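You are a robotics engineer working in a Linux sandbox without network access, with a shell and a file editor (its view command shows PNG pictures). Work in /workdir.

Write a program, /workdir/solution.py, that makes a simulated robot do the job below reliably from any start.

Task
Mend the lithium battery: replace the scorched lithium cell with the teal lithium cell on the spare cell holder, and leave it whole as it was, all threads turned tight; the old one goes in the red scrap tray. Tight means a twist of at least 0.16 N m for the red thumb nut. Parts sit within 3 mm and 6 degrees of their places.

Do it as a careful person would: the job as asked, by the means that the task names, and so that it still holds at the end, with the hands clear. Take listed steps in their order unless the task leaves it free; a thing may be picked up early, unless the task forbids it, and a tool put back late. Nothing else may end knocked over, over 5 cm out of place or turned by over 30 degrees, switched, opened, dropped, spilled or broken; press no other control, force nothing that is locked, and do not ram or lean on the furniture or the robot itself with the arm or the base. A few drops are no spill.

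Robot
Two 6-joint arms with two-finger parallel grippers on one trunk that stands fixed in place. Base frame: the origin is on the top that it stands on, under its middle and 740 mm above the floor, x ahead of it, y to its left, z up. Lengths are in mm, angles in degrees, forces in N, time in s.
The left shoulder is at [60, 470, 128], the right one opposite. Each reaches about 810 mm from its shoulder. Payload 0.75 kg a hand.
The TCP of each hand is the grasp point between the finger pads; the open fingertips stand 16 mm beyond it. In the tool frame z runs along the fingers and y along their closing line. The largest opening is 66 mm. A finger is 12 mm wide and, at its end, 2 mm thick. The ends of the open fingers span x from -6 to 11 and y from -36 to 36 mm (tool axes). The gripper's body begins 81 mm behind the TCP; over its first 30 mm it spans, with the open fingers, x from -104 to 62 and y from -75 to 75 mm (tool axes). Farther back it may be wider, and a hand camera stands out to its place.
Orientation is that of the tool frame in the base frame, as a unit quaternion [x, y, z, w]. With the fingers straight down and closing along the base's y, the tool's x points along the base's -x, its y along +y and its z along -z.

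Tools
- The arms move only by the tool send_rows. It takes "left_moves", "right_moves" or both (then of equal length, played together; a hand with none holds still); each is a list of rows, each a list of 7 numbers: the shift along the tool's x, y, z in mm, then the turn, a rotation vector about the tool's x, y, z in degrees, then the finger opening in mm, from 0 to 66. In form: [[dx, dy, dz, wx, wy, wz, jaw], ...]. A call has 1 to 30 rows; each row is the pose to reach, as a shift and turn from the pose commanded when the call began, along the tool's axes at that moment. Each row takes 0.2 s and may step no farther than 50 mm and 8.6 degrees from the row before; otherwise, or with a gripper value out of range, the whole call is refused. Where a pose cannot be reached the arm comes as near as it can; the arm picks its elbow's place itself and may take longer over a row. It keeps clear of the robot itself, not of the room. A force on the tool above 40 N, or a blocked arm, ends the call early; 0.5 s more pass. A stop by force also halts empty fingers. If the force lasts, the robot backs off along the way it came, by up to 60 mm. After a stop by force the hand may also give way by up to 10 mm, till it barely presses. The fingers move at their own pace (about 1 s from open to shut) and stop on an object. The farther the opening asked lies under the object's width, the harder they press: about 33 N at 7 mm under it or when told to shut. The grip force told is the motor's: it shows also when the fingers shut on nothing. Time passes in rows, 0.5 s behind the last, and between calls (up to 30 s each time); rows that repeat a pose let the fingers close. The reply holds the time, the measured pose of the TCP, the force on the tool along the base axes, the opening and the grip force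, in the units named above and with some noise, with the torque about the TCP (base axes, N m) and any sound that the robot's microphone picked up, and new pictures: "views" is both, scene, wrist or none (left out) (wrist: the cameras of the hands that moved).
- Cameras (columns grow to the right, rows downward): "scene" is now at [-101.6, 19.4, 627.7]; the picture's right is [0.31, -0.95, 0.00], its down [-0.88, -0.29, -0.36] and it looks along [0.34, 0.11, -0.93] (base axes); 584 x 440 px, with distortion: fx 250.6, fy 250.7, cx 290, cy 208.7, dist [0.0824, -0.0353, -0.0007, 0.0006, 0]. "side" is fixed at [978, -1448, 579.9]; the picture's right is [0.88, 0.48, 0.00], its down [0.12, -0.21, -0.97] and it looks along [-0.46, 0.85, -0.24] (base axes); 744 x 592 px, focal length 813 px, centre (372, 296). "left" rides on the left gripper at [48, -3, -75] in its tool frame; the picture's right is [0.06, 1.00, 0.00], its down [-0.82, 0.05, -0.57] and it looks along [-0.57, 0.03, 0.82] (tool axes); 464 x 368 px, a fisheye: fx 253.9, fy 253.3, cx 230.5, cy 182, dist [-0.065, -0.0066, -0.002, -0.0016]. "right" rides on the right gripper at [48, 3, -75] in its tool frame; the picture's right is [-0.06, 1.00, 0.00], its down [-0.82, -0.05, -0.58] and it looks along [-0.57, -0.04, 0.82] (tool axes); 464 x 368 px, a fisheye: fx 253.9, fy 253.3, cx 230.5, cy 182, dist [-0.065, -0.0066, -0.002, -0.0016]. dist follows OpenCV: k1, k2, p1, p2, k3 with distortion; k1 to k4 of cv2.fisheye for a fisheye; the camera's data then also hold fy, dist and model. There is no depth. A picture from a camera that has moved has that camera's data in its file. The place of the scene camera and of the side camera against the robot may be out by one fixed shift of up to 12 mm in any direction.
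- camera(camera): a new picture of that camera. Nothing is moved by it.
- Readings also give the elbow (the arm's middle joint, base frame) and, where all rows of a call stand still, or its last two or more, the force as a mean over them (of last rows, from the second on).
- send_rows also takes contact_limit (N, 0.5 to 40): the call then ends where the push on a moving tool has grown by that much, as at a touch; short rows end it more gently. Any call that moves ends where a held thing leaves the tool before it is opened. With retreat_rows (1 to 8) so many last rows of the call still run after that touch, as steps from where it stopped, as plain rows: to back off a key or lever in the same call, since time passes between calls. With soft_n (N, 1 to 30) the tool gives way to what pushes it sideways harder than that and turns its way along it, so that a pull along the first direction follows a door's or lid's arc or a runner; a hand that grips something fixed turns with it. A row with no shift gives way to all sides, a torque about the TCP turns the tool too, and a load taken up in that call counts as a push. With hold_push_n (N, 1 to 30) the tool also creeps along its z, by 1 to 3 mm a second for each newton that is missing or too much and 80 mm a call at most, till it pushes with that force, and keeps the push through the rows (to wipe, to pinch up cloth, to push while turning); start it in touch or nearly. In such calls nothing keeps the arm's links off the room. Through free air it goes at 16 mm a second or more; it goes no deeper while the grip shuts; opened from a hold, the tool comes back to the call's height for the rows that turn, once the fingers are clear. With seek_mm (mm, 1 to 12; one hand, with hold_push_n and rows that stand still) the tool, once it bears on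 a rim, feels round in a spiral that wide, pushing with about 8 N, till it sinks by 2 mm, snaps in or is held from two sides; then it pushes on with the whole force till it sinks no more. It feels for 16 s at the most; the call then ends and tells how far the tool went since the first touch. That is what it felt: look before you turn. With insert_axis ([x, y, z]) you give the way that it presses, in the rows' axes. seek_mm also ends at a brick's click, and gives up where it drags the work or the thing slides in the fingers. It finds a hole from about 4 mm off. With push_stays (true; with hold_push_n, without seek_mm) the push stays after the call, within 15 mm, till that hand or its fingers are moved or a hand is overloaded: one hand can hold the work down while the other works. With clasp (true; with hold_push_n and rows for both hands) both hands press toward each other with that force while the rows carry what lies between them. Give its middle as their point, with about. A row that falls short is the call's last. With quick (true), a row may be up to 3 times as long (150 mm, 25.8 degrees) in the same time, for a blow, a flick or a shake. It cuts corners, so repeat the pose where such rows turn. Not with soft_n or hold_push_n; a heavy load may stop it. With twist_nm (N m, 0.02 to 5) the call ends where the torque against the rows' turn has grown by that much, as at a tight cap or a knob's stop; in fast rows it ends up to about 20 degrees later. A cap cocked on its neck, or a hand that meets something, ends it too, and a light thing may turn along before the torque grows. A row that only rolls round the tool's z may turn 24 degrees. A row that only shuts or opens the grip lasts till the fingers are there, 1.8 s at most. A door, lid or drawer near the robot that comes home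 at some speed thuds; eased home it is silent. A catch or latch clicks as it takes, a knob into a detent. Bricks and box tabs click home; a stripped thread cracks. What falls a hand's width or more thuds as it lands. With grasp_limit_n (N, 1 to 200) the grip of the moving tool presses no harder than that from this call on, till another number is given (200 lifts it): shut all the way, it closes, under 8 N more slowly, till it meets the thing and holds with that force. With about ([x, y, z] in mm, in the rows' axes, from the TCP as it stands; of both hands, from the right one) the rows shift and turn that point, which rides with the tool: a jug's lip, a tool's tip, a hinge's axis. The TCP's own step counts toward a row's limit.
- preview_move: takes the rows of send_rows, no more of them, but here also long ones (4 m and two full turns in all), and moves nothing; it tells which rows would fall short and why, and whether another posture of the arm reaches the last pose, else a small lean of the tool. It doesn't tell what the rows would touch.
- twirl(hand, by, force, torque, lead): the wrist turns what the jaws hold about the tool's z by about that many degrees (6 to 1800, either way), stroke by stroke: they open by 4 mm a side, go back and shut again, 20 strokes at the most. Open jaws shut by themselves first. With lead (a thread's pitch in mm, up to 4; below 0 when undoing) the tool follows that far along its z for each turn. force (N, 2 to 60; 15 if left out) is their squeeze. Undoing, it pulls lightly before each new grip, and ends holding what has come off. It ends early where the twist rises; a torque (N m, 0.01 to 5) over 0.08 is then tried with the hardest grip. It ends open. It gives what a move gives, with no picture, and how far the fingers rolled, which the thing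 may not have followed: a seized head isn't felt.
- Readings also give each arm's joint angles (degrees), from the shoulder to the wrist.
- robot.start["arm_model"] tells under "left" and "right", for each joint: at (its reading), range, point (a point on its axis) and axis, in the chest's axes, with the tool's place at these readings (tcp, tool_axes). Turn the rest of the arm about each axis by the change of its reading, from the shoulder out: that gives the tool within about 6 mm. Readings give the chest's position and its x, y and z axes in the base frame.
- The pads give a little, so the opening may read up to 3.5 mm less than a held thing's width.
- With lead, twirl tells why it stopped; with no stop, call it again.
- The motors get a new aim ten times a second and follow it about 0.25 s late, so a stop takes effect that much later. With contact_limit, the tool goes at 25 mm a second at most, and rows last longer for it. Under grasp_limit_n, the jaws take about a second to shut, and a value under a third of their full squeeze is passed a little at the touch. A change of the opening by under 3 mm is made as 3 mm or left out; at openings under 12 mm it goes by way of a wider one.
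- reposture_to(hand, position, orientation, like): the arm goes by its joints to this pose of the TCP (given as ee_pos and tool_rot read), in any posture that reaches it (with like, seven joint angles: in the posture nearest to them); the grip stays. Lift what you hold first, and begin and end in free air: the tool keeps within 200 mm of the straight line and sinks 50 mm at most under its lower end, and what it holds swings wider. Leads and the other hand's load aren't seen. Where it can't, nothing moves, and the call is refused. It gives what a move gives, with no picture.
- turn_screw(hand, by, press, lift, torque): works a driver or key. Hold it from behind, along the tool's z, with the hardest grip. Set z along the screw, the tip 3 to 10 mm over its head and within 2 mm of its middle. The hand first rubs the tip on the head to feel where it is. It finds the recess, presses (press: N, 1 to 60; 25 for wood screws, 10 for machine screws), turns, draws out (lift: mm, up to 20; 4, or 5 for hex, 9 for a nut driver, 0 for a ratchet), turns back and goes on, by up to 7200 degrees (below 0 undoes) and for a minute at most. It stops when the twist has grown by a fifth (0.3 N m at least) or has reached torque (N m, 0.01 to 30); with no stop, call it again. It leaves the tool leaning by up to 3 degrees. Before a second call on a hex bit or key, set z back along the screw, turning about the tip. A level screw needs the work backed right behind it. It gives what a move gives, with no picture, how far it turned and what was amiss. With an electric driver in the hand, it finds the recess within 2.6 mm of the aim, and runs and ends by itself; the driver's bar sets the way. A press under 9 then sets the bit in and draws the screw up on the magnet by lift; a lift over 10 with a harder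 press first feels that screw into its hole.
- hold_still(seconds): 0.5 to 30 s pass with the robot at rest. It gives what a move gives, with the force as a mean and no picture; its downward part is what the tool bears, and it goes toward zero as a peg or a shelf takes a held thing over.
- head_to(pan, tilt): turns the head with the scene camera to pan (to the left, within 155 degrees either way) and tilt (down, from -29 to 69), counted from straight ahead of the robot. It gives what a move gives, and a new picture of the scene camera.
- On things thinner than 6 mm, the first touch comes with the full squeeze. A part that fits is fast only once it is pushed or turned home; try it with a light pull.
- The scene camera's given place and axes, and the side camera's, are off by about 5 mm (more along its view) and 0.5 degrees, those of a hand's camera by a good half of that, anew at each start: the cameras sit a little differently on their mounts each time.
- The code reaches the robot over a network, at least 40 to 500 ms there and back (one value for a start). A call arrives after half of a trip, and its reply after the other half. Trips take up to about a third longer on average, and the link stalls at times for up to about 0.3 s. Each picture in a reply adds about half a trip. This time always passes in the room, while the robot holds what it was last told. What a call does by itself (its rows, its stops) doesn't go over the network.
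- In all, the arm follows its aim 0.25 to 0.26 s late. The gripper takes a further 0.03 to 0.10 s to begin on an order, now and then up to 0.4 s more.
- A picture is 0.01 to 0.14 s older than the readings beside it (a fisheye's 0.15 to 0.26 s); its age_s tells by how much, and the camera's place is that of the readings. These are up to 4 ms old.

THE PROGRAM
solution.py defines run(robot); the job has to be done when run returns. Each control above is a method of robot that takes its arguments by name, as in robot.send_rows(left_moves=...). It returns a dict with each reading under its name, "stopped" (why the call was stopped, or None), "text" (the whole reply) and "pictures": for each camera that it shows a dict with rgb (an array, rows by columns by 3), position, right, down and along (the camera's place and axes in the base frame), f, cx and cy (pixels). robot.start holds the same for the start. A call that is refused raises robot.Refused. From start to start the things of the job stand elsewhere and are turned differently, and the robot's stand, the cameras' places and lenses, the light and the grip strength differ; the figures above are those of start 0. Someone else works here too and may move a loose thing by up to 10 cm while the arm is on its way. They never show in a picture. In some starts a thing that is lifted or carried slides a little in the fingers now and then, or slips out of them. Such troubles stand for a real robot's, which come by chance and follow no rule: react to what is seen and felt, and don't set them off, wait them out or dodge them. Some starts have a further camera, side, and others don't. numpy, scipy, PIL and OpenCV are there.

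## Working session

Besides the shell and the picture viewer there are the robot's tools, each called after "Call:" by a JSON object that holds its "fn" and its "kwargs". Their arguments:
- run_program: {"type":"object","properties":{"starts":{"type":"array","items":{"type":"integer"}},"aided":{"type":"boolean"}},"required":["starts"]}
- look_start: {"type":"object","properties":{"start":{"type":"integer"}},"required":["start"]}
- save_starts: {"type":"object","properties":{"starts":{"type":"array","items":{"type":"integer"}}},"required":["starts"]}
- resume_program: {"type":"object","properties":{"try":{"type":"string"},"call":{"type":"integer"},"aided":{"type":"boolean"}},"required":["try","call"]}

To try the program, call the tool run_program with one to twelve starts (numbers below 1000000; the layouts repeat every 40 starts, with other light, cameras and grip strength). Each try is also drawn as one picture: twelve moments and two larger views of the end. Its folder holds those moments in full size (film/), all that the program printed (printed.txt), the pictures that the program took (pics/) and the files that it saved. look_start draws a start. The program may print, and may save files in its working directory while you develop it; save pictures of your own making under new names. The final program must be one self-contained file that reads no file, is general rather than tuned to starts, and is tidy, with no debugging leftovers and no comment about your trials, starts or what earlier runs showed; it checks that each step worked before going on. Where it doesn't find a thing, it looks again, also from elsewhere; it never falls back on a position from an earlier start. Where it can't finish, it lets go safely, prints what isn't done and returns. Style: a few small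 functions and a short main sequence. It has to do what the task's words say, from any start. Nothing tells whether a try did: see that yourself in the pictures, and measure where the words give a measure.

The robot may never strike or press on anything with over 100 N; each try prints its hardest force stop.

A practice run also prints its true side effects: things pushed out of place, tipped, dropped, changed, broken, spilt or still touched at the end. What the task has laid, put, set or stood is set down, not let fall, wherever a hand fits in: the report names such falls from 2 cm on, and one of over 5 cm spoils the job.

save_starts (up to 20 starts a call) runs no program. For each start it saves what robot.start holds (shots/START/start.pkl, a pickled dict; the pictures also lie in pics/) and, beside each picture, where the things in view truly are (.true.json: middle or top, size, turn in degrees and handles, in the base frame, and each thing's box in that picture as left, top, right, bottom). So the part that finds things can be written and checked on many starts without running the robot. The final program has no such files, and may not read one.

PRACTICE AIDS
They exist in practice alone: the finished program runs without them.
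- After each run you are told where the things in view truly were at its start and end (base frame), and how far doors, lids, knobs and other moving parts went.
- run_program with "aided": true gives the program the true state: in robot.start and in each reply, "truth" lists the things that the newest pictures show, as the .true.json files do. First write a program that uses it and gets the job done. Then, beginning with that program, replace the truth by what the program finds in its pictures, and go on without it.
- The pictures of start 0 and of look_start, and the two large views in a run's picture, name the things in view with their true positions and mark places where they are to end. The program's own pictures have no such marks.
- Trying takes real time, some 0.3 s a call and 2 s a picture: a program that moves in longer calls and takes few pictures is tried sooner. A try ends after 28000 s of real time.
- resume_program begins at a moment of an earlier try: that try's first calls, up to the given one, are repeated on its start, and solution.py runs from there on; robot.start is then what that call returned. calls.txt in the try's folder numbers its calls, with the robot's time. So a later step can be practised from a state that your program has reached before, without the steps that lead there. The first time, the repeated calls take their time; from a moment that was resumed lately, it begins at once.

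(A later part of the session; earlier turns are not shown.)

Call:
{"fn": "run_program", "kwargs": {"starts": [40,41,42,43,44,46,52,69], "aided": true}}

```text
start 40: the program ran to its end; ended at 645 s after 295 calls; force stops 0; side effects: none; picture: runs/023_start40/film.png
truly, at the start (base frame, mm): battery base middle [139.0, 150.0, 52.0], turned 68.0 degrees; teal lithium cell middle [128.0, 121.0, 41.0], turned 68.0 degrees; teal lithium cell middle [136.0, 140.0, 41.0], turned 68.0 degrees; teal lithium cell middle [-43.0, 235.0, 33.0], turned 146.0 degrees; teal lithium cell middle [151.0, 179.0, 41.0], turned 68.0 degrees; grey battery hood middle [139.0, 150.0, 78.0], turned 68.0 degrees; red thumb nut middle [117.0, 95.0, 102.0], turned 68.0 degrees; red thumb nut middle [162.0, 206.0, 102.0], turned 68.0 degrees; scorched lithium cell middle [143.0, 160.0, 41.0], turned 68.0 degrees; red scrap tray top [8.0, -198.0, 4.0], turned 88.0 degrees
truly, at the end (base frame, mm): battery base middle [136.0, 149.0, 52.0], turned 71.0 degrees; teal lithium cell middle [126.0, 120.0, 41.0], turned 71.0 degrees; teal lithium cell middle [133.0, 139.0, 41.0], turned 71.0 degrees; teal lithium cell middle [141.0, 162.0, 55.0], turned 151.0 degrees; teal lithium cell middle [147.0, 180.0, 41.0], turned 71.0 degrees; orange cell spacer middle [-250.0, 288.0, 10.0], turned 46.0 degrees; blue contact board middle [160.0, -44.0, 9.0], turned 99.0 degrees; grey battery hood middle [244.0, 76.0, 18.0], turned 99.0 degrees; red thumb nut middle [219.0, 305.0, 7.0], turned 76.0 degrees; red thumb nut middle [6.0, 185.0, 7.0], turned -56.0 degrees; scorched lithium cell middle [4.0, -201.0, 13.0], turned 134.0 degrees; red scrap tray top [8.0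, -198.0, 4.0], turned 88.0 degrees; spare cell holder middle [0.0, 270.0, 11.0], turned 90.0 degrees; red scrap tray middle [8.0, -198.0, 14.0], turned 88.0 degrees
Trouble: the left arm cannot reach [-123.  406.  275.]
Trouble: the spacer is not where it was
Trouble: the left arm cannot reach [-137.  341.  196.]
Trouble: the left arm cannot reach [-137.  341.  197.]
Trouble: the left arm cannot reach [-137.  341.  197.]
Trouble: the left arm cannot reach [-137.  341.  197.]
Not done: fit the spacer, fit the board, fit the hood, fit the nut, fit the nut

start 41: the program ran to its end; ended at 1329 s after 919 calls; force stops 2, the hardest at 40 N; side effects: none; picture: runs/023_start41/film.png
truly, at the start (base frame, mm): battery base middle [266.0, -79.0, 52.0], turned -112.0 degrees; teal lithium cell middle [278.0, -49.0, 41.0], turned -112.0 degrees; teal lithium cell middle [270.0, -69.0, 41.0], turned -112.0 degrees; teal lithium cell middle [233.0, -273.0, 33.0], turned 140.0 degrees; teal lithium cell middle [255.0, -108.0, 41.0], turned -112.0 degrees; grey battery hood middle [266.0, -79.0, 78.0], turned -112.0 degrees; red thumb nut middle [288.0, -23.0, 102.0], turned -112.0 degrees; red thumb nut middle [244.0, -135.0, 102.0], turned -112.0 degrees; scorched lithium cell middle [262.0, -89.0, 41.0], turned -112.0 degrees; red scrap tray top [241.0, 162.0, 4.0], turned -81.0 degrees; battery leaflet middle [459.0, -59.0, 133.0], turned -88.0 degrees; red scrap tray middle [241.0, 162.0, 14.0], turned -81.0 degrees; spare cell holder middle [293.0, -240.0, 11.0], turned -96.0 degrees; yellow polishing cloth middle [423.0, 310.0, 18.0], its own corners [[497.0, 290.0, 1.0], [512.0, 374.0, 7.0], [339.0, 287.0, 1.0], [414.0, 184.0, 1.0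]], 29% lying open
truly, at the end (base frame, mm): battery base middle [267.0, -79.0, 52.0], turned -111.0 degrees; teal lithium cell middle [279.0, -49.0, 41.0], turned -111.0 degrees; teal lithium cell middle [271.0, -69.0, 41.0], turned -111.0 degrees; teal lithium cell middle [264.0, -88.0, 41.0], turned 158.0 degrees; teal lithium cell middle [256.0, -108.0, 41.0], turned -111.0 degrees; orange cell spacer middle [268.0, -78.0, 71.0], turned -111.0 degrees; blue contact board middle [268.0, -78.0, 82.0], turned -111.0 degrees; grey battery hood middle [199.0, -270.0, 18.0], turned -99.0 degrees; red thumb nut middle [126.0, -248.0, 7.0], turned -11.0 degrees; red thumb nut middle [102.0, -189.0, 7.0], turned 178.0 degrees; scorched lithium cell middle [242.0, 168.0, 13.0], turned -49.0 degrees; red scrap tray top [241.0, 162.0, 4.0], turned -81.0 degrees; spare cell holder middle [293.0, -240.0, 11.0], turned -96.0 degrees; yellow polishing cloth middle [423.0, 310.0, 18.0], its own corners [[497.0, 290.0, 1.0], [512.0, 374.0, 7.0], [339.0, 287.0, 1.0], [414.0, 184.0, 1.0]], 29% lying open; red scrap tray middle [241.0, 162.0, 14.0], turned -81.0 degrees
Trouble: the scorched cell is not in the hand as it should be
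Trouble: the hood is not where it was
Trouble: the battery is not where it was
Trouble: the hood does not go into its place
Trouble: the hood does not go into its place
Trouble: the hood does not go into its place
Not done: fit the hood, fit the nut, fit the nut

start 42: the program ran to its end; ended at 127 s after 45 calls; force stops 0; side effects: none; picture: runs/023_start42/film.png
truly, at the start (base frame, mm): battery base middle [164.0, 17.0, 52.0], turned -137.0 degrees; teal lithium cell middle [187.0, 38.0, 41.0], turned -137.0 degrees; teal lithium cell middle [172.0, 24.0, 41.0], turned -137.0 degrees; teal lithium cell middle [230.0, -263.0, 37.0], turned -94.0 degrees; teal lithium cell middle [141.0, -5.0, 41.0], turned -137.0 degrees; grey battery hood middle [164.0, 17.0, 78.0], turned -137.0 degrees; red thumb nut middle [208.0, 58.0, 102.0], turned -137.0 degrees; red thumb nut middle [120.0, -24.0, 102.0], turned -137.0 degrees; scorched lithium cell middle [156.0, 10.0, 41.0], turned -137.0 degrees; red scrap tray top [194.0, 197.0, 4.0], turned -93.0 degrees; battery leaflet middle [393.0, -133.0, 133.0], turned -93.0 degrees; red scrap tray middle [194.0, 197.0, 14.0], turned -93.0 degrees; yellow polishing cloth middle [373.0, 310.0, 18.0], its own corners [[447.0, 290.0, 1.0], [462.0, 374.0, 7.0], [289.0, 288.0, 1.0], [364.0, 185.0, 1.0]], 29% lying open; spare cell holder middle [230.0, -263.0, 11.0], turned -94.0 degrees
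truly, at the end (base frame, mm): battery base middle [164.0, 17.0, 52.0], turned -137.0 degrees; teal lithium cell middle [187.0, 38.0, 41.0], turned -137.0 degrees; teal lithium cell middle [172.0, 24.0, 41.0], turned -137.0 degrees; teal lithium cell middle [230.0, -263.0, 37.0], turned -94.0 degrees; teal lithium cell middle [141.0, -5.0, 41.0], turned -137.0 degrees; grey battery hood middle [164.0, 17.0, 78.0], turned -137.0 degrees; red thumb nut middle [208.0, 58.0, 102.0], turned -137.0 degrees; red thumb nut middle [120.0, -24.0, 102.0], turned -137.0 degrees; scorched lithium cell middle [156.0, 10.0, 41.0], turned -137.0 degrees; red scrap tray top [194.0, 197.0, 4.0], turned -93.0 degrees; spare cell holder middle [230.0, -263.0, 11.0], turned -94.0 degrees; yellow polishing cloth middle [373.0, 310.0, 18.0], its own corners [[447.0, 290.0, 1.0], [462.0, 374.0, 7.0], [289.0, 288.0, 1.0], [364.0, 185.0, 1.0]], 29% lying open; red scrap tray middle [194.0, 197.0, 14.0], turned -93.0 degrees; battery leaflet middle [393.0, -133.0, 133.0], turned -93.0 degrees
Trouble: the left arm cannot reach [160.  29. 196.]
Trouble: the left arm cannot reach [160.  30. 196.]
Trouble: the left arm cannot reach [160.  31. 196.]
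Trouble: the left arm cannot reach [161.  30. 196.]
Trouble: the left arm cannot reach [161.  30. 196.]
Not done: find the things, take off the nut, take off the nut, take off the hood, take off the board, take off the spacer, find the scorched cell, put it into the tray, fit the cell, fit the spacer, fit the board, fit the hood, fit the nut, fit the nut

start 43: the program ran to its end; ended at 146 s after 55 calls; force stops 0; side effects: none; picture: runs/023_start43/film.png
truly, at the start (base frame, mm): battery base middle [188.0, -25.0, 52.0], turned -49.0 degrees; teal lithium cell middle [168.0, -1.0, 41.0], turned -49.0 degrees; teal lithium cell middle [181.0, -17.0, 41.0], turned -49.0 degrees; teal lithium cell middle [243.0, -268.0, 33.0], turned -115.0 degrees; teal lithium cell middle [209.0, -48.0, 41.0], turned -49.0 degrees; grey battery hood middle [188.0, -25.0, 78.0], turned -49.0 degrees; red thumb nut middle [149.0, 20.0, 102.0], turned -49.0 degrees; red thumb nut middle [228.0, -70.0, 102.0], turned -49.0 degrees; scorched lithium cell middle [195.0, -33.0, 41.0], turned -49.0 degrees; red scrap tray top [261.0, 230.0, 4.0], turned -80.0 degrees; battery leaflet middle [433.0, -78.0, 133.0], turned -97.0 degrees; spare cell holder middle [268.0, -192.0, 11.0], turned -97.0 degrees; red scrap tray middle [261.0, 230.0, 14.0], turned -80.0 degrees; yellow polishing cloth middle [423.0, 360.0, 18.0], its own corners [[497.0, 340.0, 1.0], [512.0, 424.0, 7.0], [339.0, 338.0, 1.0], [414.0, 235.0, 1.0]], 29% lying open
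truly, at the end (base frame, mm): battery base middle [188.0, -25.0, 52.0], turned -49.0 degrees; teal lithium cell middle [168.0, -1.0, 41.0], turned -49.0 degrees; teal lithium cell middle [181.0, -17.0, 41.0], turned -49.0 degrees; teal lithium cell middle [243.0, -268.0, 33.0], turned -115.0 degrees; teal lithium cell middle [209.0, -48.0, 41.0], turned -49.0 degrees; grey battery hood middle [188.0, -25.0, 78.0], turned -49.0 degrees; red thumb nut middle [149.0, 20.0, 102.0], turned -49.0 degrees; red thumb nut middle [228.0, -70.0, 102.0], turned -49.0 degrees; scorched lithium cell middle [195.0, -33.0, 41.0], turned -49.0 degrees; red scrap tray top [261.0, 230.0, 4.0], turned -80.0 degrees; red scrap tray middle [261.0, 230.0, 14.0], turned -80.0 degrees; yellow polishing cloth middle [423.0, 360.0, 18.0], its own corners [[497.0, 340.0, 1.0], [512.0, 424.0, 7.0], [339.0, 338.0, 1.0], [414.0, 235.0, 1.0]], 29% lying open; spare cell holder middle [268.0, -192.0, 11.0], turned -97.0 degrees; battery leaflet middle [433.0, -78.0, 133.0], turned -97.0 degrees
Trouble: the right arm cannot reach [194. -35. 196.]
Trouble: the right arm cannot reach [194. -34. 196.]
Trouble: the right arm cannot reach [193. -36. 196.]
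Trouble: the right arm cannot reach [193. -34. 196.]
Trouble: the right arm cannot reach [194. -34. 196.]
Not done: find the things, take off the nut, take off the nut, take off the hood, take off the board, take off the spacer, find the scorched cell, put it into the tray, fit the cell, fit the spacer, fit the board, fit the hood, fit the nut, fit the nut

start 44: the program ran to its end; ended at 1181 s after 521 calls; force stops 0; side effects: none; picture: runs/023_start44/film.png
truly, at the start (base frame, mm): battery base middle [236.0, -119.0, 52.0], turned -124.0 degrees; teal lithium cell middle [253.0, -93.0, 41.0], turned -124.0 degrees; teal lithium cell middle [242.0, -111.0, 41.0], turned -124.0 degrees; teal lithium cell middle [188.0, -240.0, 33.0], turned -177.0 degrees; teal lithium cell middle [218.0, -146.0, 41.0], turned -124.0 degrees; grey battery hood middle [236.0, -119.0, 78.0], turned -124.0 degrees; red thumb nut middle [269.0, -70.0, 102.0], turned -124.0 degrees; red thumb nut middle [203.0, -169.0, 102.0], turned -124.0 degrees; scorched lithium cell middle [230.0, -128.0, 41.0], turned -124.0 degrees; red scrap tray top [196.0, 200.0, 4.0], turned -85.0 degrees; battery leaflet middle [463.0, -55.0, 133.0], turned -89.0 degrees; spare cell holder middle [229.0, -309.0, 11.0], turned -97.0 degrees; red scrap tray middle [196.0, 200.0, 14.0], turned -85.0 degrees; yellow polishing cloth middle [373.0, 310.0, 18.0], its own corners [[447.0, 290.0, 1.0], [462.0, 374.0, 7.0], [289.0, 288.0, 1.0], [364.0, 185.0, 1.0]], 29% lying open
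truly, at the end (base frame, mm): battery base middle [240.0, -136.0, 52.0], turned -121.0 degrees; teal lithium cell middle [257.0, -109.0, 41.0], turned -121.0 degrees; teal lithium cell middle [246.0, -127.0, 41.0], turned -123.0 degrees; teal lithium cell middle [234.0, -145.0, 41.0], turned -175.0 degrees; teal lithium cell middle [224.0, -163.0, 41.0], turned -122.0 degrees; orange cell spacer middle [240.0, -136.0, 70.0], turned -121.0 degrees; grey battery hood middle [240.0, -136.0, 78.0], turned -121.0 degrees; red thumb nut middle [271.0, -85.0, 102.0], turned 117.0 degrees; red thumb nut middle [209.0, -188.0, 102.0], turned 133.0 degrees; scorched lithium cell middle [233.0, 192.0, 13.0], turned 4.0 degrees; red scrap tray top [195.0, 198.0, 4.0], turned -86.0 degrees; spare cell holder middle [229.0, -309.0, 11.0], turned -97.0 degrees; yellow polishing cloth middle [373.0, 310.0, 18.0], its own corners [[447.0, 290.0, 1.0], [462.0, 374.0, 7.0], [289.0, 288.0, 1.0], [364.0, 185.0, 1.0]], 29% lying open; red scrap tray middle [195.0, 198.0, 14.0], turned -86.0 degrees
Trouble: the nut does not sit in its place
Trouble: the nut is not between the fingers
The battery is mended.

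start 46: the program ran to its end; ended at 984 s after 468 calls; force stops 0; side effects: none; picture: runs/023_start46/film.png
truly, at the start (base frame, mm): battery base middle [201.0, 75.0, 52.0], turned -65.0 degrees; teal lithium cell middle [188.0, 104.0, 41.0], turned -65.0 degrees; teal lithium cell middle [197.0, 85.0, 41.0], turned -65.0 degrees; teal lithium cell middle [218.0, -169.0, 33.0], turned 142.0 degrees; teal lithium cell middle [215.0, 47.0, 41.0], turned -65.0 degrees; grey battery hood middle [201.0, 75.0, 78.0], turned -65.0 degrees; red thumb nut middle [176.0, 129.0, 102.0], turned -65.0 degrees; red thumb nut middle [227.0, 21.0, 102.0], turned -65.0 degrees; scorched lithium cell middle [206.0, 66.0, 41.0], turned -65.0 degrees; red scrap tray top [210.0, 366.0, 4.0], turned -94.0 degrees; yellow polishing cloth middle [373.0, 460.0, 18.0], its own corners [[447.0, 440.0, 1.0], [462.0, 524.0, 7.0], [289.0, 437.0, 1.0], [364.0, 334.0, 1.0]], 29% lying open; red scrap tray middle [210.0, 366.0, 14.0], turned -94.0 degrees; battery leaflet middle [411.0, 28.0, 133.0], turned -87.0 degrees
truly, at the end (base frame, mm): battery base middle [204.0, 79.0, 52.0], turned -70.0 degrees; teal lithium cell middle [194.0, 109.0, 41.0], turned -70.0 degrees; teal lithium cell middle [201.0, 89.0, 41.0], turned -70.0 degrees; teal lithium cell middle [208.0, 69.0, 41.0], turned -170.0 degrees; teal lithium cell middle [215.0, 50.0, 41.0], turned -70.0 degrees; grey battery hood middle [205.0, 79.0, 78.0], turned -71.0 degrees; red thumb nut middle [184.0, 136.0, 102.0], turned -136.0 degrees; red thumb nut middle [225.0, 23.0, 102.0], turned -114.0 degrees; scorched lithium cell middle [214.0, 373.0, 13.0], turned -142.0 degrees; red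 scrap tray top [210.0, 366.0, 4.0], turned -94.0 degrees; red scrap tray middle [210.0, 366.0, 14.0], turned -94.0 degrees; yellow polishing cloth middle [373.0, 460.0, 18.0], its own corners [[447.0, 440.0, 1.0], [462.0, 524.0, 7.0], [289.0, 437.0, 1.0], [364.0, 334.0, 1.0]], 29% lying open; spare cell holder middle [225.0, -77.0, 11.0], turned -93.0 degrees
The battery is mended.

start 52: the program ran to its end; ended at 969 s after 431 calls; force stops 0; side effects: none; picture: runs/023_start52/film.png
truly, at the start (base frame, mm): battery base middle [140.0, 20.0, 52.0], turned 111.0 degrees; teal lithium cell middle [151.0, -9.0, 41.0], turned 111.0 degrees; teal lithium cell middle [144.0, 11.0, 41.0], turned 111.0 degrees; teal lithium cell middle [-29.0, 221.0, 37.0], turned 78.0 degrees; teal lithium cell middle [128.0, 50.0, 41.0], turned 111.0 degrees; grey battery hood middle [140.0, 20.0, 78.0], turned 111.0 degrees; red thumb nut middle [162.0, -36.0, 102.0], turned 111.0 degrees; red thumb nut middle [118.0, 76.0, 102.0], turned 111.0 degrees; scorched lithium cell middle [136.0, 30.0, 41.0], turned 111.0 degrees; red scrap tray top [8.0, -194.0, 4.0], turned 102.0 degrees; red scrap tray middle [8.0, -194.0, 14.0], turned 102.0 degrees; spare cell holder middle [-29.0, 221.0, 11.0], turned 78.0 degrees
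truly, at the end (base frame, mm): battery base middle [143.0, 19.0, 52.0], turned 105.0 degrees; teal lithium cell middle [152.0, -12.0, 41.0], turned 105.0 degrees; teal lithium cell middle [146.0, 9.0, 41.0], turned 105.0 degrees; teal lithium cell middle [141.0, 29.0, 41.0], turned 93.0 degrees; teal lithium cell middle [135.0, 49.0, 41.0], turned 105.0 degrees; grey battery hood middle [144.0, 19.0, 78.0], turned 105.0 degrees; red thumb nut middle [159.0, -39.0, 102.0], turned 128.0 degrees; red thumb nut middle [128.0, 77.0, 102.0], turned 74.0 degrees; scorched lithium cell middle [8.0, -202.0, 13.0], turned -48.0 degrees; red scrap tray top [8.0, -194.0, 4.0], turned 102.0 degrees; spare cell holder middle [-28.0, 222.0, 11.0], turned 78.0 degrees; red scrap tray middle [8.0, -194.0, 14.0], turned 102.0 degrees
The battery is mended.

start 69: the program ran to its end; ended at 627 s after 247 calls; force stops 0; side effects: none; picture: runs/023_start69/film.png
truly, at the start (base frame, mm): battery base middle [125.0, 47.0, 52.0], turned -111.0 degrees; teal lithium cell middle [137.0, 76.0, 41.0], turned -111.0 degrees; teal lithium cell middle [129.0, 57.0, 41.0], turned -111.0 degrees; teal lithium cell middle [287.0, -243.0, 37.0], turned -109.0 degrees; teal lithium cell middle [114.0, 17.0, 41.0], turned -111.0 degrees; grey battery hood middle [125.0, 47.0, 78.0], turned -111.0 degrees; red thumb nut middle [147.0, 103.0, 102.0], turned -111.0 degrees; red thumb nut middle [104.0, -9.0, 102.0], turned -111.0 degrees; scorched lithium cell middle [122.0, 37.0, 41.0], turned -111.0 degrees; red scrap tray top [242.0, 297.0, 4.0], turned -88.0 degrees; yellow polishing cloth middle [423.0, 360.0, 18.0], its own corners [[497.0, 340.0, 1.0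], [512.0, 424.0, 7.0], [339.0, 337.0, 1.0], [414.0, 234.0, 1.0]], 29% lying open; spare cell holder middle [287.0, -243.0, 11.0], turned -109.0 degrees; red scrap tray middle [242.0, 297.0, 14.0], turned -88.0 degrees
truly, at the end (base frame, mm): battery base middle [125.0, 47.0, 52.0], turned -111.0 degrees; teal lithium cell middle [136.0, 77.0, 41.0], turned -111.0 degrees; teal lithium cell middle [129.0, 57.0, 41.0], turned -111.0 degrees; teal lithium cell middle [287.0, -243.0, 37.0], turned -109.0 degrees; teal lithium cell middle [114.0, 18.0, 41.0], turned -110.0 degrees; orange cell spacer middle [242.0, -14.0, 7.0], turned 119.0 degrees; blue contact board middle [257.0, 104.0, 9.0], turned 118.0 degrees; grey battery hood middle [126.0, 238.0, 18.0], turned -61.0 degrees; red thumb nut middle [42.0, 228.0, 7.0], turned 96.0 degrees; red thumb nut middle [101.0, -237.0, 7.0], turned 114.0 degrees; scorched lithium cell middle [240.0, 304.0, 13.0], turned -137.0 degrees; red scrap tray top [242.0, 297.0, 4.0], turned -88.0 degrees; red scrap tray middle [242.0, 297.0, 14.0], turned -88.0 degrees; spare cell holder middle [287.0, -243.0, 11.0], turned -109.0 degrees; yellow polishing cloth middle [423.0, 360.0, 18.0], its own corners [[497.0, 340.0, 1.0], [512.0, 424.0, 7.0], [339.0, 337.0, 1.0], [414.0, 234.0, 1.0]], 29% lying open
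Trouble: the scorched cell is not in the hand as it should be
Trouble: lying
Trouble: lying
Trouble: lying
Trouble: lying
Trouble: lying
Not done: fit the cell, fit the spacer, fit the board, fit the hood, fit the nut, fit the nut
```

```bash
cd /workdir; for s in 46 52 44; do echo "#### $s"; sed -n '/^== 12/,$p' runs/023_start$s/debug.txt | grep -v "sight\|STOP" | cut -c1-130; done
```

```text
#### 46
== 12 fit the nut call 329 t=664
   hold nut [-0.7 -0.3  0.8 -0.1  0.   0. ] z 16.5 0.69 22.7 px 1.6
   hold nut [-0.3  0.   0.5 -0.1  0.6  0. ] z 16.0 0.76 22.7 px 0.4
   gate 104 [-0.2  0.2] [-0.8 -0.9  0.1] at 104.4
   gate 104 [-0.2  0.2] [-1.  -1.1 -0.1] at 104.4
   gate 104 [-0.2  0.2] [-0.9 -1.1 -0.1] at 104.4
   hold nut [ 1.3  0.1 -1.7 -0.   0.6 -0. ] z 18.2 0.74 22.7 px 2.4
   hold nut [-1.3 -0.1  1.6 -0.  -0.  -0. ] z 16.6 0.67 22.7 px 2.0
   gate 104 [ 0.  -0.6] [ 0.6 -1.2  0.2] at 104.5
   gate 104 [ 0.  -0.6] [ 0.4 -1.5  0.1] at 104.4
   gate 104 [ 0.  -0.6] [ 0.1 -1.6 -0. ] at 104.4
   hold nut [ 1.1  0.1 -1.4  0.   0.5 -0. ] z 18.0 0.70 22.7 px 2.1
   hold nut [-1.3 -0.1  1.5 -0.  -0.1 -0. ] z 16.5 0.68 22.7 px 2.0
   gate 104 [ 0.1 -0.3] [-0.2 -0.   0. ] at 103.0
   gate 104 [ 0.1 -0.3] [ 0.2  0.1 -0. ] at 100.9
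   gate 104 [ 0.1 -0.3] [ 0.3  0.1 -0. ] at 100.9
   off [-0.6  1.2 -1.3] stroke 319 z 98.5 m 0.81 w 22.1 0.06 z100 rel -75 tilt 0 base [202.0, 75.0] -65
   off [-0.3  1.8 -0.9] stroke 318 z 97.6 m 0.85 w 22.7 0.06 z99 rel -119 tilt 0 base [203.0, 76.0] -65
   off [-0.2  1.5 -0.7] stroke 319 z 96.9 m 0.84 w 22.4 0.08 z98 rel -161 tilt 0 base [204.0, 76.0] -67
   off [-0.6  1.7 -0.7] stroke 319 z 96.2 m 0.80 w 22.4 0.07 z98 rel 153 tilt 0 base [205.0, 77.0] -67
   off [ 0.1  1.4 -0.5] stroke 319 z 95.7 m 0.79 w 22.7 0.04 z97 rel 116 tilt 0 base [206.0, 77.0] -68
   off [-0.7  1.2 -0.8] stroke 318 z 94.9 m 0.78 w 22.1 0.18 z96 rel 74 tilt 0 base [206.0, 77.0] -68
 stroke 6 z 94.7 m 0.76 w 22.4 -0.10 z96 rel 27 tilt 0 base [206.0, 77.0] -68
   tighten drag 0.07 [ 8.7 16.4 18.3 25.8 29. ]
   seat nut [ 0.1  0.1  0.6 -0.  -0.3 -0. ] 0.78
== 13 fit the nut call 398 t=819
   hold nut [-1.1  0.1  1.   0.1  0.2 -0. ] z 17.1 0.68 22.4 px 1.9
   hold nut [ 0.1  0.  -0.8  0.  -0.2  0. ] z 17.8 0.83 22.1 px 1.0
   gate 104 [ 0.2 -0.2] [-0.4 -1.2  0.4] at 104.6
   gate 104 [ 0.2 -0.2] [-0.8 -1.5 -0.1] at 104.5
   gate 104 [ 0.2 -0.2] [-0.8 -1.4 -0.1] at 104.4
   hold nut [ 1.2  0.  -1.8 -0.1  0.2 -0. ] z 18.9 0.65 22.1 px 1.5
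   hold nut [-0.7 -0.   1.  -0.  -0.1  0. ] z 17.9 0.79 22.1 px 1.1
   gate 104 [-0.3 -0.3] [-0.7 -1.2 -0.1] at 102.7
   gate 104 [-0.3 -0.3] [-0.9 -1.3 -0. ] at 102.6
   gate 104 [-0.3 -0.3] [-1.  -1.5 -0. ] at 102.6
   hold nut [ 0.5 -0.1 -0.7  0.  -0.1  0. ] z 19.6 0.72 22.1 px 0.8
   hold nut [-0.7  0.   1.   0.  -0.3  0. ] z 17.9 0.81 22.1 px 1.1
   gate 104 [ 0.3 -0. ] [ 0.3  0.9 -0.1] at 99.4
   off [0.3 0.  0.1] stroke 319 z 99.5 m 0.69 w 22.7 0.06 z100 rel -63 tilt 0 base [206.0, 77.0] -69
   off [ 0.4 -0.2 -0.2] stroke 319 z 99.3 m 0.73 w 22.4 0.05 z99 rel -104 tilt 0 base [206.0, 77.0] -69
   off [ 0.1  0.5 -0.6] stroke 319 z 98.6 m 0.71 w 22.4 0.08 z98 rel -148 tilt 0 base [206.0, 78.0] -69
   off [-0.2 -0.  -0.5] stroke 318 z 98.1 m 0.67 w 22.7 0.01 z98 rel 172 tilt 0 base [205.0, 77.0] -69
   off [-0.1  0.4 -0.7] stroke 318 z 97.4 m 0.75 w 22.1 0.06 z97 rel 131 tilt 0 base [205.0, 78.0] -69
   off [-0.8  1.8 -0.6] stroke 318 z 96.7 m 0.74 w 22.4 0.24 z96 rel 88 tilt 0 base [205.0, 79.0] -69
 stroke 26 z 96.4 m 0.75 w 21.6 -0.23 z96 rel 46 tilt 0 base [204.0, 79.0] -70
   tighten drag 0.06 [27.2 35.1]
   seat nut [-0.2  0.8 -0.2 -0.  -0.2 -0. ] 0.80
== 14 end call 467 t=978
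The battery is mended.
#### 52
== 12 fit the nut call 338 t=703
   hold nut [-1.1 -0.6  1.1 -0.1  0.2  0. ] z 17.3 0.74 22.9 px 2.8
   hold nut [-0.3 -0.   0.5 -0.  -0.1  0. ] z 16.7 0.81 22.9 px 0.5
   gate 104 [-0.3 -0.1] [ 0.1 -0.7  0.2] at 100.7
   off [-0.1 -0.1 -0. ] stroke 318 z 100.0 m 0.61 w 22.2 0.13 z100 rel -115 tilt 0 base [141.0, 21.0] 111
   off [-0.2 -0.4 -0.2] stroke 319 z 99.7 m 0.62 w 22.9 0.12 z99 rel -157 tilt 0 base [141.0, 20.0] 111
   off [-0.5 -1.6 -0.7] stroke 319 z 99.0 m 0.64 w 22.2 0.03 z98 rel 162 tilt 0 base [141.0, 19.0] 111
   off [-0.4 -2.6 -0.5] stroke 319 z 98.5 m 0.68 w 22.6 0.02 z98 rel 117 tilt 0 base [141.0, 18.0] 110
   off [-1.2 -0.7 -1. ] stroke 319 z 97.6 m 0.60 w 22.9 -0.01 z97 rel 78 tilt 0 base [140.0, 18.0] 110
 stroke 297 z 96.8 m 0.68 w 22.2 -0.31 z96 rel 36 tilt 0 base [140.0, 18.0] 110
   tighten drag 0.03 [29.4 27.9]
   seat nut [ 0.   0.2 -0.9 -0.   0.2  0. ] 0.86
== 13 fit the nut call 380 t=823
   hold nut [-0.7  1.   1.   0.2 -0.1  0. ] z 17.6 0.75 22.2 px 3.3
   hold nut [-0.3 -0.1  0.7 -0.1 -0.   0. ] z 17.0 0.88 22.2 px 0.5
   gate 104 [0.2 0. ] [-0.5  0.4 -0. ] at 100.3
   off [0.2 0.5 0.1] stroke 319 z 100.0 m 0.67 w 22.6 0.11 z100 rel -111 tilt 0 base [141.0, 18.0] 110
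   off [ 0.   0.6 -0.4] stroke 318 z 99.6 m 0.70 w 22.6 0.07 z99 rel -152 tilt 0 base [141.0, 18.0] 110
   off [ 0.3  0.7 -0.5] stroke 319 z 99.2 m 0.70 w 22.2 0.10 z98 rel 165 tilt 0 base [141.0, 19.0] 109
   off [-0.3  0.8 -0.6] stroke 319 z 98.6 m 0.70 w 22.9 -0.01 z98 rel 127 tilt 0 base [140.0, 19.0] 110
   off [ 0.4  2.  -0.5] stroke 319 z 98.1 m 0.68 w 22.2 0.04 z97 rel 84 tilt 0 base [140.0, 20.0] 109
   off [-0.7  1.9 -0.7] stroke 318 z 97.3 m 0.69 w 22.6 0.18 z96 rel 41 tilt 0 base [140.0, 20.0] 109
 stroke 27 z 96.6 m 0.72 w 22.2 -0.24 z96 rel 0 tilt 0 base [140.0, 19.0] 109
   tighten drag 0.08 [25.6 12.7 32.3 12.8 16.9 36.6 43.9]
   seat nut [ 0.3 -0.2 -1.  -0.  -0.1 -0. ] 0.97
== 14 end call 430 t=965
The battery is mended.
#### 44
== 12 fit the nut call 340 t=691
   hold nut [-0.7 -1.   0.9 -0.1  0.3  0. ] z 17.6 0.73 22.4 px 3.1
   hold nut [-0.  -0.   0.2  0.1 -1.4  0. ] z 17.4 0.80 22.4 px 0.9
   gate 104 [-0.4  0.3] [ 0.4 -0.2 -0.1] at 100.1
   off [0.1 0.5 0.3] stroke 319 z 100.2 m 0.61 w 22.7 0.10 z100 rel -105 tilt 0 base [234.0, -120.0] -124
   off [ 0.1 -0.3 -0.5] stroke 319 z 99.7 m 0.63 w 22.1 0.06 z99 rel -147 tilt 0 base [234.0, -120.0] -124
   off [-0.3 -0.9 -0.4] stroke 319 z 99.3 m 0.68 w 22.4 0.01 z98 rel 169 tilt 0 base [234.0, -121.0] -124
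   off [-0.4 -1.3 -0.7] stroke 318 z 98.6 m 0.62 w 22.4 0.08 z98 rel 130 tilt 0 base [233.0, -122.0] -124
   off [-1.1 -2.9 -1. ] stroke 319 z 97.6 m 0.65 w 22.1 0.03 z97 rel 82 tilt 0 base [233.0, -123.0] -124
   off [-0.1 -0.6 -0.5] stroke 320 z 97.1 m 0.64 w 22.7 0.14 z96 rel 42 tilt 0 base [233.0, -124.0] -124
 stroke 25 z 96.4 m 0.69 w 22.1 -0.23 z96 rel 0 tilt 0 base [233.0, -124.0] -125
   tighten drag 0.07 [25.3 20.6 19.9 40.7 13.1 13.8 20.2 49.9 33.3]
   seat nut [-2.7 -5.7 -0.6  0.1 -0.2  0. ] 0.88
Trouble: the nut does not sit in its place
   at call 389 t=816
 stroke -111 z 95.7 m 0.75 w 0.0 -0.06 z96 rel 43 tilt 0 base [235.0, -126.0] -135
Trouble: the nut is not between the fingers
   at call 403 t=844
scene battery 0.89 [ 252. -132.    0.] 
   confirm battery [(0.85, array([ 248., -132.,    0.]))] [(0.86, array([ 248.2, -130.3,    1. ]))]
   off [ 0.   0.  -0.8] stroke -319 z 95.9 m 0.81 w 22.4 -0.11 z96 rel 40 tilt 0 base [242.0, -134.0] -120
   off [-0.2 -0.4  0.1] stroke -318 z 96.0 m 0.78 w 22.7 -0.03 z96 rel 104 tilt 0 base [242.0, -135.0] -119
   off [-0.3 -0.6  0.2] stroke -319 z 96.2 m 0.76 w 22.1 -0.09 z97 rel 147 tilt 0 base [242.0, -135.0] -119
   off [-0.1 -0.7  0.8] stroke -319 z 97.0 m 0.77 w 22.7 -0.08 z98 rel -173 tilt 0 base [242.0, -135.0] -119
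   off [-0.  -0.6  0.6] stroke -319 z 97.6 m 0.79 w 22.4 -0.09 z98 rel -132 tilt 0 base [242.0, -135.0] -119
   off [-0.2 -0.6  1. ] stroke -318 z 98.6 m 0.74 w 22.4 -0.00 z99 rel -89 tilt 0 base [242.0, -135.0] -119
   off [-0.1 -1.1  0.1] stroke -318 z 98.7 m 0.76 w 22.7 -0.01 z100 rel -50 tilt 0 base [242.0, -135.0] -119
   off [-0.1 -0.5  1. ] stroke -319 z 99.7 m 0.74 w 22.4 -0.08 z100 rel -10 tilt 0 base [242.0, -135.0] -120
   hold nut [ 0.7 -0.1 -0.2 -0.1  1.  -0. ] z 16.9 0.63 22.4 px 2.5
   hold nut [-0.6  0.   0.9  0.  -1.1 -0. ] z 16.0 0.82 22.4 px 1.3
   gate 104 [-0.  -0.4] [0.1 0.2 0.1] at 100.4
   off [0.4 0.6 0.1] stroke 320 z 100.3 m 0.67 w 22.7 0.07 z100 rel -8 tilt 0 base [243.0, -135.0] -119
   off [-0.1  0.4 -0.5] stroke 319 z 99.8 m 0.66 w 22.4 0.06 z99 rel -48 tilt 0 base [242.0, -135.0] -119
   off [-0.1  0.1 -0.5] stroke 319 z 99.3 m 0.66 w 22.4 0.02 z98 rel -92 tilt 0 base [242.0, -136.0] -119
   off [-0.3 -0.7 -0.9] stroke 319 z 98.4 m 0.69 w 22.7 0.04 z98 rel -131 tilt 0 base [242.0, -136.0] -119
   off [-0.5 -0.7 -1.2] stroke 319 z 97.2 m 0.67 w 22.1 -0.00 z97 rel -172 tilt 0 base [242.0, -136.0] -119
 stroke 312 z 96.5 m 0.70 w 22.4 -0.22 z96 rel 146 tilt 0 base [242.0, -137.0] -119
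   tighten drag 0.04 []
 stroke 7 z 96.0 m 0.73 w 22.1 -0.22 z96 rel 99 tilt 0 base [242.0, -138.0] -120
   tighten drag 0.04 [23.5 25.4]
   seat nut [ 0.5  0.4 -0.5 -0.   0.  -0. ] 0.89
== 13 fit the nut call 476 t=1052
   hold nut [-1.  -0.7  1.6 -0.7  2.2 -0. ] z 17.0 0.96 22.4 px 1.7
   hold nut [-0.2 -0.1  0.5  0.4 -1.3  0. ] z 16.4 0.81 22.4 px 1.1
   gate 104 [-0.5 -0.6] [-0.1  0.8 -0.1] at 100.5
   off [ 0.4 -0.2 -0.3] stroke 318 z 100.1 m 0.60 w 22.7 0.09 z100 rel -5 tilt 0 base [241.0, -137.0] -120
   off [ 0.3  0.2 -0.6] stroke 319 z 99.4 m 0.63 w 22.4 0.08 z99 rel -44 tilt 0 base [241.0, -136.0] -121
   off [ 0.8 -0.  -0.4] stroke 318 z 99.0 m 0.57 w 22.4 0.08 z98 rel -92 tilt 0 base [241.0, -137.0] -121
   off [ 0.6  0.1 -0.6] stroke 319 z 98.4 m 0.59 w 23.0 0.03 z98 rel -127 tilt 0 base [241.0, -136.0] -121
   off [-0.2  0.2 -1.2] stroke 319 z 97.2 m 0.60 w 22.4 0.05 z97 rel -165 tilt 0 base [241.0, -136.0] -120
 stroke 318 z 96.9 m 0.63 w 22.7 -0.15 z96 rel 145 tilt 0 base [241.0, -136.0] -121
   tighten drag 0.08 []
 stroke 21 z 96.4 m 0.62 w 22.1 -0.31 z96 rel 107 tilt 0 base [240.0, -136.0] -121
   tighten drag 0.08 [31.2 25.7]
   seat nut [ 0.1  0.3  0.2  0.  -0.2  0. ] 0.83
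== 14 end call 518 t=1170
The battery is mended.
```

```bash
cd /workdir && grep -v "   off\|   cal" runs/023_start40/debug.txt | cut -c1-170
```

```text
scene battery 0.85 [144. 152.   0.] 
mount left [-4.2 -0.2  0.5 -0.1 -0.2  0. ] 0.67
left [ 0.  -0.2 -0.6 -0.1  0.7 -2.3  0.  -0. ] 0.52
mount right [ 1.3 -1.4 -0.8 -0.4  0.2 -0. ] 1.00
right [ 0.4 -0.2 -0.5 -0.   0.3 -1.7 -0.1 -0. ] 0.50
scene battery 0.85 [144. 152.   0.] 
offset [-2.  -0.7  0. ]
scene tray 0.96 [   8. -212.    0.] 
   confirm tray [(0.96, array([   4., -196.,    0.]))] [(0.94, array([   8. , -202.3,    0.6]))]
scene spare cell 0.74 [-48. 228.   0.] 
   confirm spare cell [(0.36, array([-44., 240.,   0.])), (0.23, array([-43.1, 240.9,   9. ]))] [(0.34, array([-37. , 248.9,  -0. ])), (0.08, array([-32.1, 259.5,   9. ])
== 1 take off the nut call 38 t=99
   sight nut 25 battery [ 1.2 -1.1 -0.3  0.8] 0.87
   sight nut 5 battery [-0.3  0.6  0.  -0. ] 0.84
   hold nut [1.3 0.5 0.7 0.  0.2 0. ] z 17.8 0.66 22.2 px 4.6
   spot nut [  4 184   0] 260 31.9628
   hold nut [-0.1 -0.1  0.2  0.   0.8 -0. ] z 17.6 0.87 22.2 px 0.8
   sight nut 8 nut [ 2.5  0.4 -1.1  0. ] 0.88
== 2 take off the nut call 74 t=202
   sight nut 25 battery [-1.7  0.7 -0.3  0.1] 0.87
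   sight nut 5 battery [ 0.5 -0.2 -0.1 -0. ] 0.90
   hold nut [ 0.6  0.4 -0.2  0.1 -0.2  0. ] z 17.7 0.61 22.2 px 1.7
   spot nut [220 304   0] 60 34.3628
   hold nut [-1.1  0.1  1.3 -0.   0.7  0. ] z 16.3 0.74 22.2 px 1.6
   sight nut 8 nut [-0.3  1.2 -0.3  0. ] 0.97
== 3 take off the hood call 114 t=314
   sight hood 25 battery [-1.8 -0.8  1.3  2.3] 0.89
   sight hood 5 battery [-0.2  0.3 -0.2  0.1] 0.87
   hold hood [-0.1 -0.2 -0.1  0.2 -0.   0. ] z 31.6 0.89 41.0 px 1.3
   spot hood [244  76   0] 100 34.3628
   hold hood [ 0.1 -0.   0.  -0.  -0.1  0. ] z 31.5 0.99 41.0 px 0.4
   sight hood 8 hood [ 0.4 -0.8  2.1  0. ] 0.90
== 4 take off the board call 136 t=356
   sight board 25 battery [-0.  -0.6  0.3 -0.1] 0.87
   sight board 5 battery [-0.4  0.1 -0.8  0.1] 0.85
   hold board [ 0.8 -0.5  1.4 -0.2 -0.9  0.2] z 22.9 0.78 16.8 px 3.5
   spot board [160 -44   0] 100 32.0
   hold board [ 0.1 -0.1  0.2 -0.1 -0.1 -0. ] z 22.7 0.82 16.8 px 0.6
   sight board 8 board [ 0.4 -0.3  0.9  0. ] 0.96
== 5 take off the spacer call 157 t=394
   sight spacer 25 battery [ 0.   0.5  0.2 -0. ] 0.99
   sight spacer 5 battery [ 0.2 -0.1 -0.4  0.1] 0.99
   hold spacer [ 0.  -1.2 -0.2 -0.2  0.4  0.1] z 19.6 0.91 29.1 px 3.8
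   spot spacer [-224  556    0] 300 32.0
   STOP None ['left hand out of reach, approached as far as the arm can: row 2 (row 2: joint 6 at its end (1 is at the shoulder); short by 23.0 mm and 7.0 degrees)']
   STOP None ['left hand out of reach, approached as far as the arm can: row 2 (row 2: joint 6 at its end (1 is at the shoulder); short by 5.0 mm and 2.0 degrees)']
   STOP None ['left hand out of reach, approached as far as the arm can: row 2 (row 2: joint 6 at its end (1 is at the shoulder); short by 5.0 mm and 2.0 degrees)']
   STOP None ['left hand out of reach, approached as far as the arm can: row 2 (row 2: joint 6 at its end (1 is at the shoulder); short by 5.0 mm and 2.0 degrees)']
   STOP None ['left hand out of reach, approached as far as the arm can: row 2 (row 2: joint 6 at its end (1 is at the shoulder); short by 5.0 mm and 2.0 degrees)']
   STOP None ['left hand out of reach, approached as far as the arm can: row 2 (row 2: joint 6 at its end (1 is at the shoulder); short by 5.0 mm and 2.0 degrees)']
   STOP None ['left hand out of reach, approached as far as the arm can: row 2 (row 2: joint 6 at its end (1 is at the shoulder); short by 6.0 mm and 2.0 degrees)']
   STOP None ['left hand out of reach, approached as far as the arm can: row 2 (row 2: joint 6 at its end (1 is at the shoulder); short by 6.0 mm and 2.0 degrees)']
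   STOP None ['left hand out of reach, approached as far as the arm can: row 2 (row 2: joint 6 at its end (1 is at the shoulder); short by 6.0 mm and 2.0 degrees)']
   STOP None ['left hand out of reach, approached as far as the arm can: row 2 (row 2: joint 6 at its end (1 is at the shoulder); short by 6.0 mm and 2.0 degrees)']
   STOP None ['left hand out of reach, approached as far as the arm can: row 2 (row 2: joint 6 at its end (1 is at the shoulder); short by 6.0 mm and 3.0 degrees)']
   STOP None ['left hand out of reach, approached as far as the arm can: row 2 (row 2: joint 6 at its end (1 is at the shoulder); short by 6.0 mm and 3.0 degrees)']
   hold spacer [ 0.4  0.1  0.5  0.3 -0.1  0.1] z 19.1 0.96 29.1 px 1.3
   STOP None ['left hand out of reach, approached as far as the arm can: row 2 (row 2: joint 6 at its end (1 is at the shoulder); short by 6.0 mm and 3.0 degrees)']
   STOP None ['left hand out of reach, approached as far as the arm can: row 2 (row 2: joint 6 at its end (1 is at the shoulder); short by 7.0 mm and 3.0 degrees)']
   STOP None ['left hand out of reach, approached as far as the arm can: row 2 (row 2: joint 6 at its end (1 is at the shoulder); short by 6.0 mm and 3.0 degrees)']
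   STOP None ['left hand out of reach, approached as far as the arm can: row 2 (row 2: joint 6 at its end (1 is at the shoulder); short by 6.0 mm and 3.0 degrees)']
   STOP None ['left hand out of reach, approached as far as the arm can: row 2 (row 2: joint 6 at its end (1 is at the shoulder); short by 7.0 mm and 3.0 degrees)']
   STOP None ['left hand out of reach, approached as far as the arm can: row 2 (row 2: joint 6 at its end (1 is at the shoulder); short by 7.0 mm and 4.0 degrees)']
   STOP None ['left hand out of reach, approached as far as the arm can: row 2 (row 2: joint 6 at its end (1 is at the shoulder); short by 4.0 mm and 1.0 degrees)']
Trouble: the left arm cannot reach [-123.  406.  275.]
   at call 193 t=454
== 6 find the scorched cell call 193 t=454
   sight battery 25 battery [ 0.1  0.2 -0.1  0.6] 0.53
greens [ 1.2  1.2 -0.4  1.3]
== 7 put it into the tray call 195 t=460
   sight scorched cell 25 battery [-0.3 -0.   0.9 -0.6] 0.79
   sight scorched cell 5 battery [ 0.8 -0.2 -0.4  0.2] 0.87
   hold scorched cell [ 2.3 -1.  -0.4 -1.2 -1.9 -0. ] z 54.4 0.66 16.8 px 4.8
   spot scorched cell [220 -56   0] 100 32.787598
   hold scorched cell [-2.5  0.6 -1.6  0.5  1.3  0. ] z 56.0 0.88 16.6 px 3.8
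   sight scorched cell 8 scorched cell [-1.3  0.2 -0.9  0. ] 0.80
   sight scorched cell 25 scorched cell [-1.5  2.4  0.  -0. ] 0.98
   sight scorched cell 5 scorched cell [ 0.1  0.7  0.4 -0. ] 0.95
   hold scorched cell [-0.4 -0.3  0.1  0.4  0.7  0. ] z 55.9 1.00 16.6 px 2.8
   sight tray 30 tray [0.1 0.6 0.6 0.1] 0.95
   tray 0.037037037037037035
   hold scorched cell [-0.1 -0.  -0.1  0.1  0.1  0. ] z 56.0 0.73 16.5 px 0.3
   sight tray 30 tray [-0.3  0.1  0.2 -0. ] 0.91
   tray 0.09109109109109109
== 8 fit the cell call 244 t=554
   sight spare cell 25 spare cell [ -7.6 -13.   -0.4   0. ] 0.65
   sight spare cell 5 spare cell [ 0.3 -0.8 -1.9 -0. ] 0.58
   hold spare cell [-0.4  0.  -1.3 -0.5 -0.8  0. ] z 55.4 0.71 16.8 px 4.0
   sight battery 25 battery [-1.7 -0.2  1.2 -0.2] 0.89
   sight battery 6 battery [ 0.3  0.2 -0.1  0. ] 0.85
   hold spare cell [ 1.7  0.2  0.3  0.2 -1.3 -0. ] z 55.1 0.79 16.8 px 2.8
   gate 73 [ 0.2 -0.2] [-0.4 -0.2  0.1] at 65.4
   gate 24 [-0.2  0.5] [-2.  -0.6  0.1] at 21.0
   gate 24 [-0.2  0.5] [-2.2 -0.9 -0.3] at 21.0
   gate 24 [-0.2  0.5] [-2.4 -1.3  0. ] at 20.9
   gate 14 [-0.8 -1.2] [ 1.2 -1.9  0.3] at 9.6
   sight spare cell 6 battery [ 1.6 -0.  -1.1  0.1] 0.59
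   seat spare cell [ 0.3 -1.8  1.9  0.2  0.3 -0. ] 0.44
== 9 fit the spacer call 280 t=619
   STOP None ['left hand out of reach, approached as far as the arm can: row 2 (row 2: joint 6 at its end (1 is at the shoulder); short by 4.0 mm and 1.0 degrees)']
   STOP None ['left hand out of reach, approached as far as the arm can: row 2 (row 2: joint 6 at its end (1 is at the shoulder); short by 6.0 mm and 2.0 degrees)']
   STOP None ['left hand out of reach, approached as far as the arm can: row 2 (row 2: joint 6 at its end (1 is at the shoulder); short by 5.0 mm and 2.0 degrees)']
   STOP None ['left hand out of reach, approached as far as the arm can: row 2 (row 2: joint 6 at its end (1 is at the shoulder); short by 6.0 mm and 2.0 degrees)']
   STOP None ['left hand out of reach, approached as far as the arm can: row 2 (row 2: joint 6 at its end (1 is at the shoulder); short by 6.0 mm and 2.0 degrees)']
   STOP None ['left hand out of reach, approached as far as the arm can: row 2 (row 2: joint 6 at its end (1 is at the shoulder); short by 7.0 mm and 2.0 degrees)']
   sight spacer 25 spacer [0. 0. 0. 0.] 0.00
Trouble: the spacer is not where it was
   at call 289 t=635
Trouble: the left arm cannot reach [-137.  341.  196.]
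   at call 290 t=636
Trouble: the left arm cannot reach [-137.  341.  197.]
   at call 291 t=637
Trouble: the left arm cannot reach [-137.  341.  197.]
   at call 292 t=638
Trouble: the left arm cannot reach [-137.  341.  197.]
   at call 293 t=638
Not done: fit the spacer, fit the board, fit the hood, fit the nut, fit the nut
```

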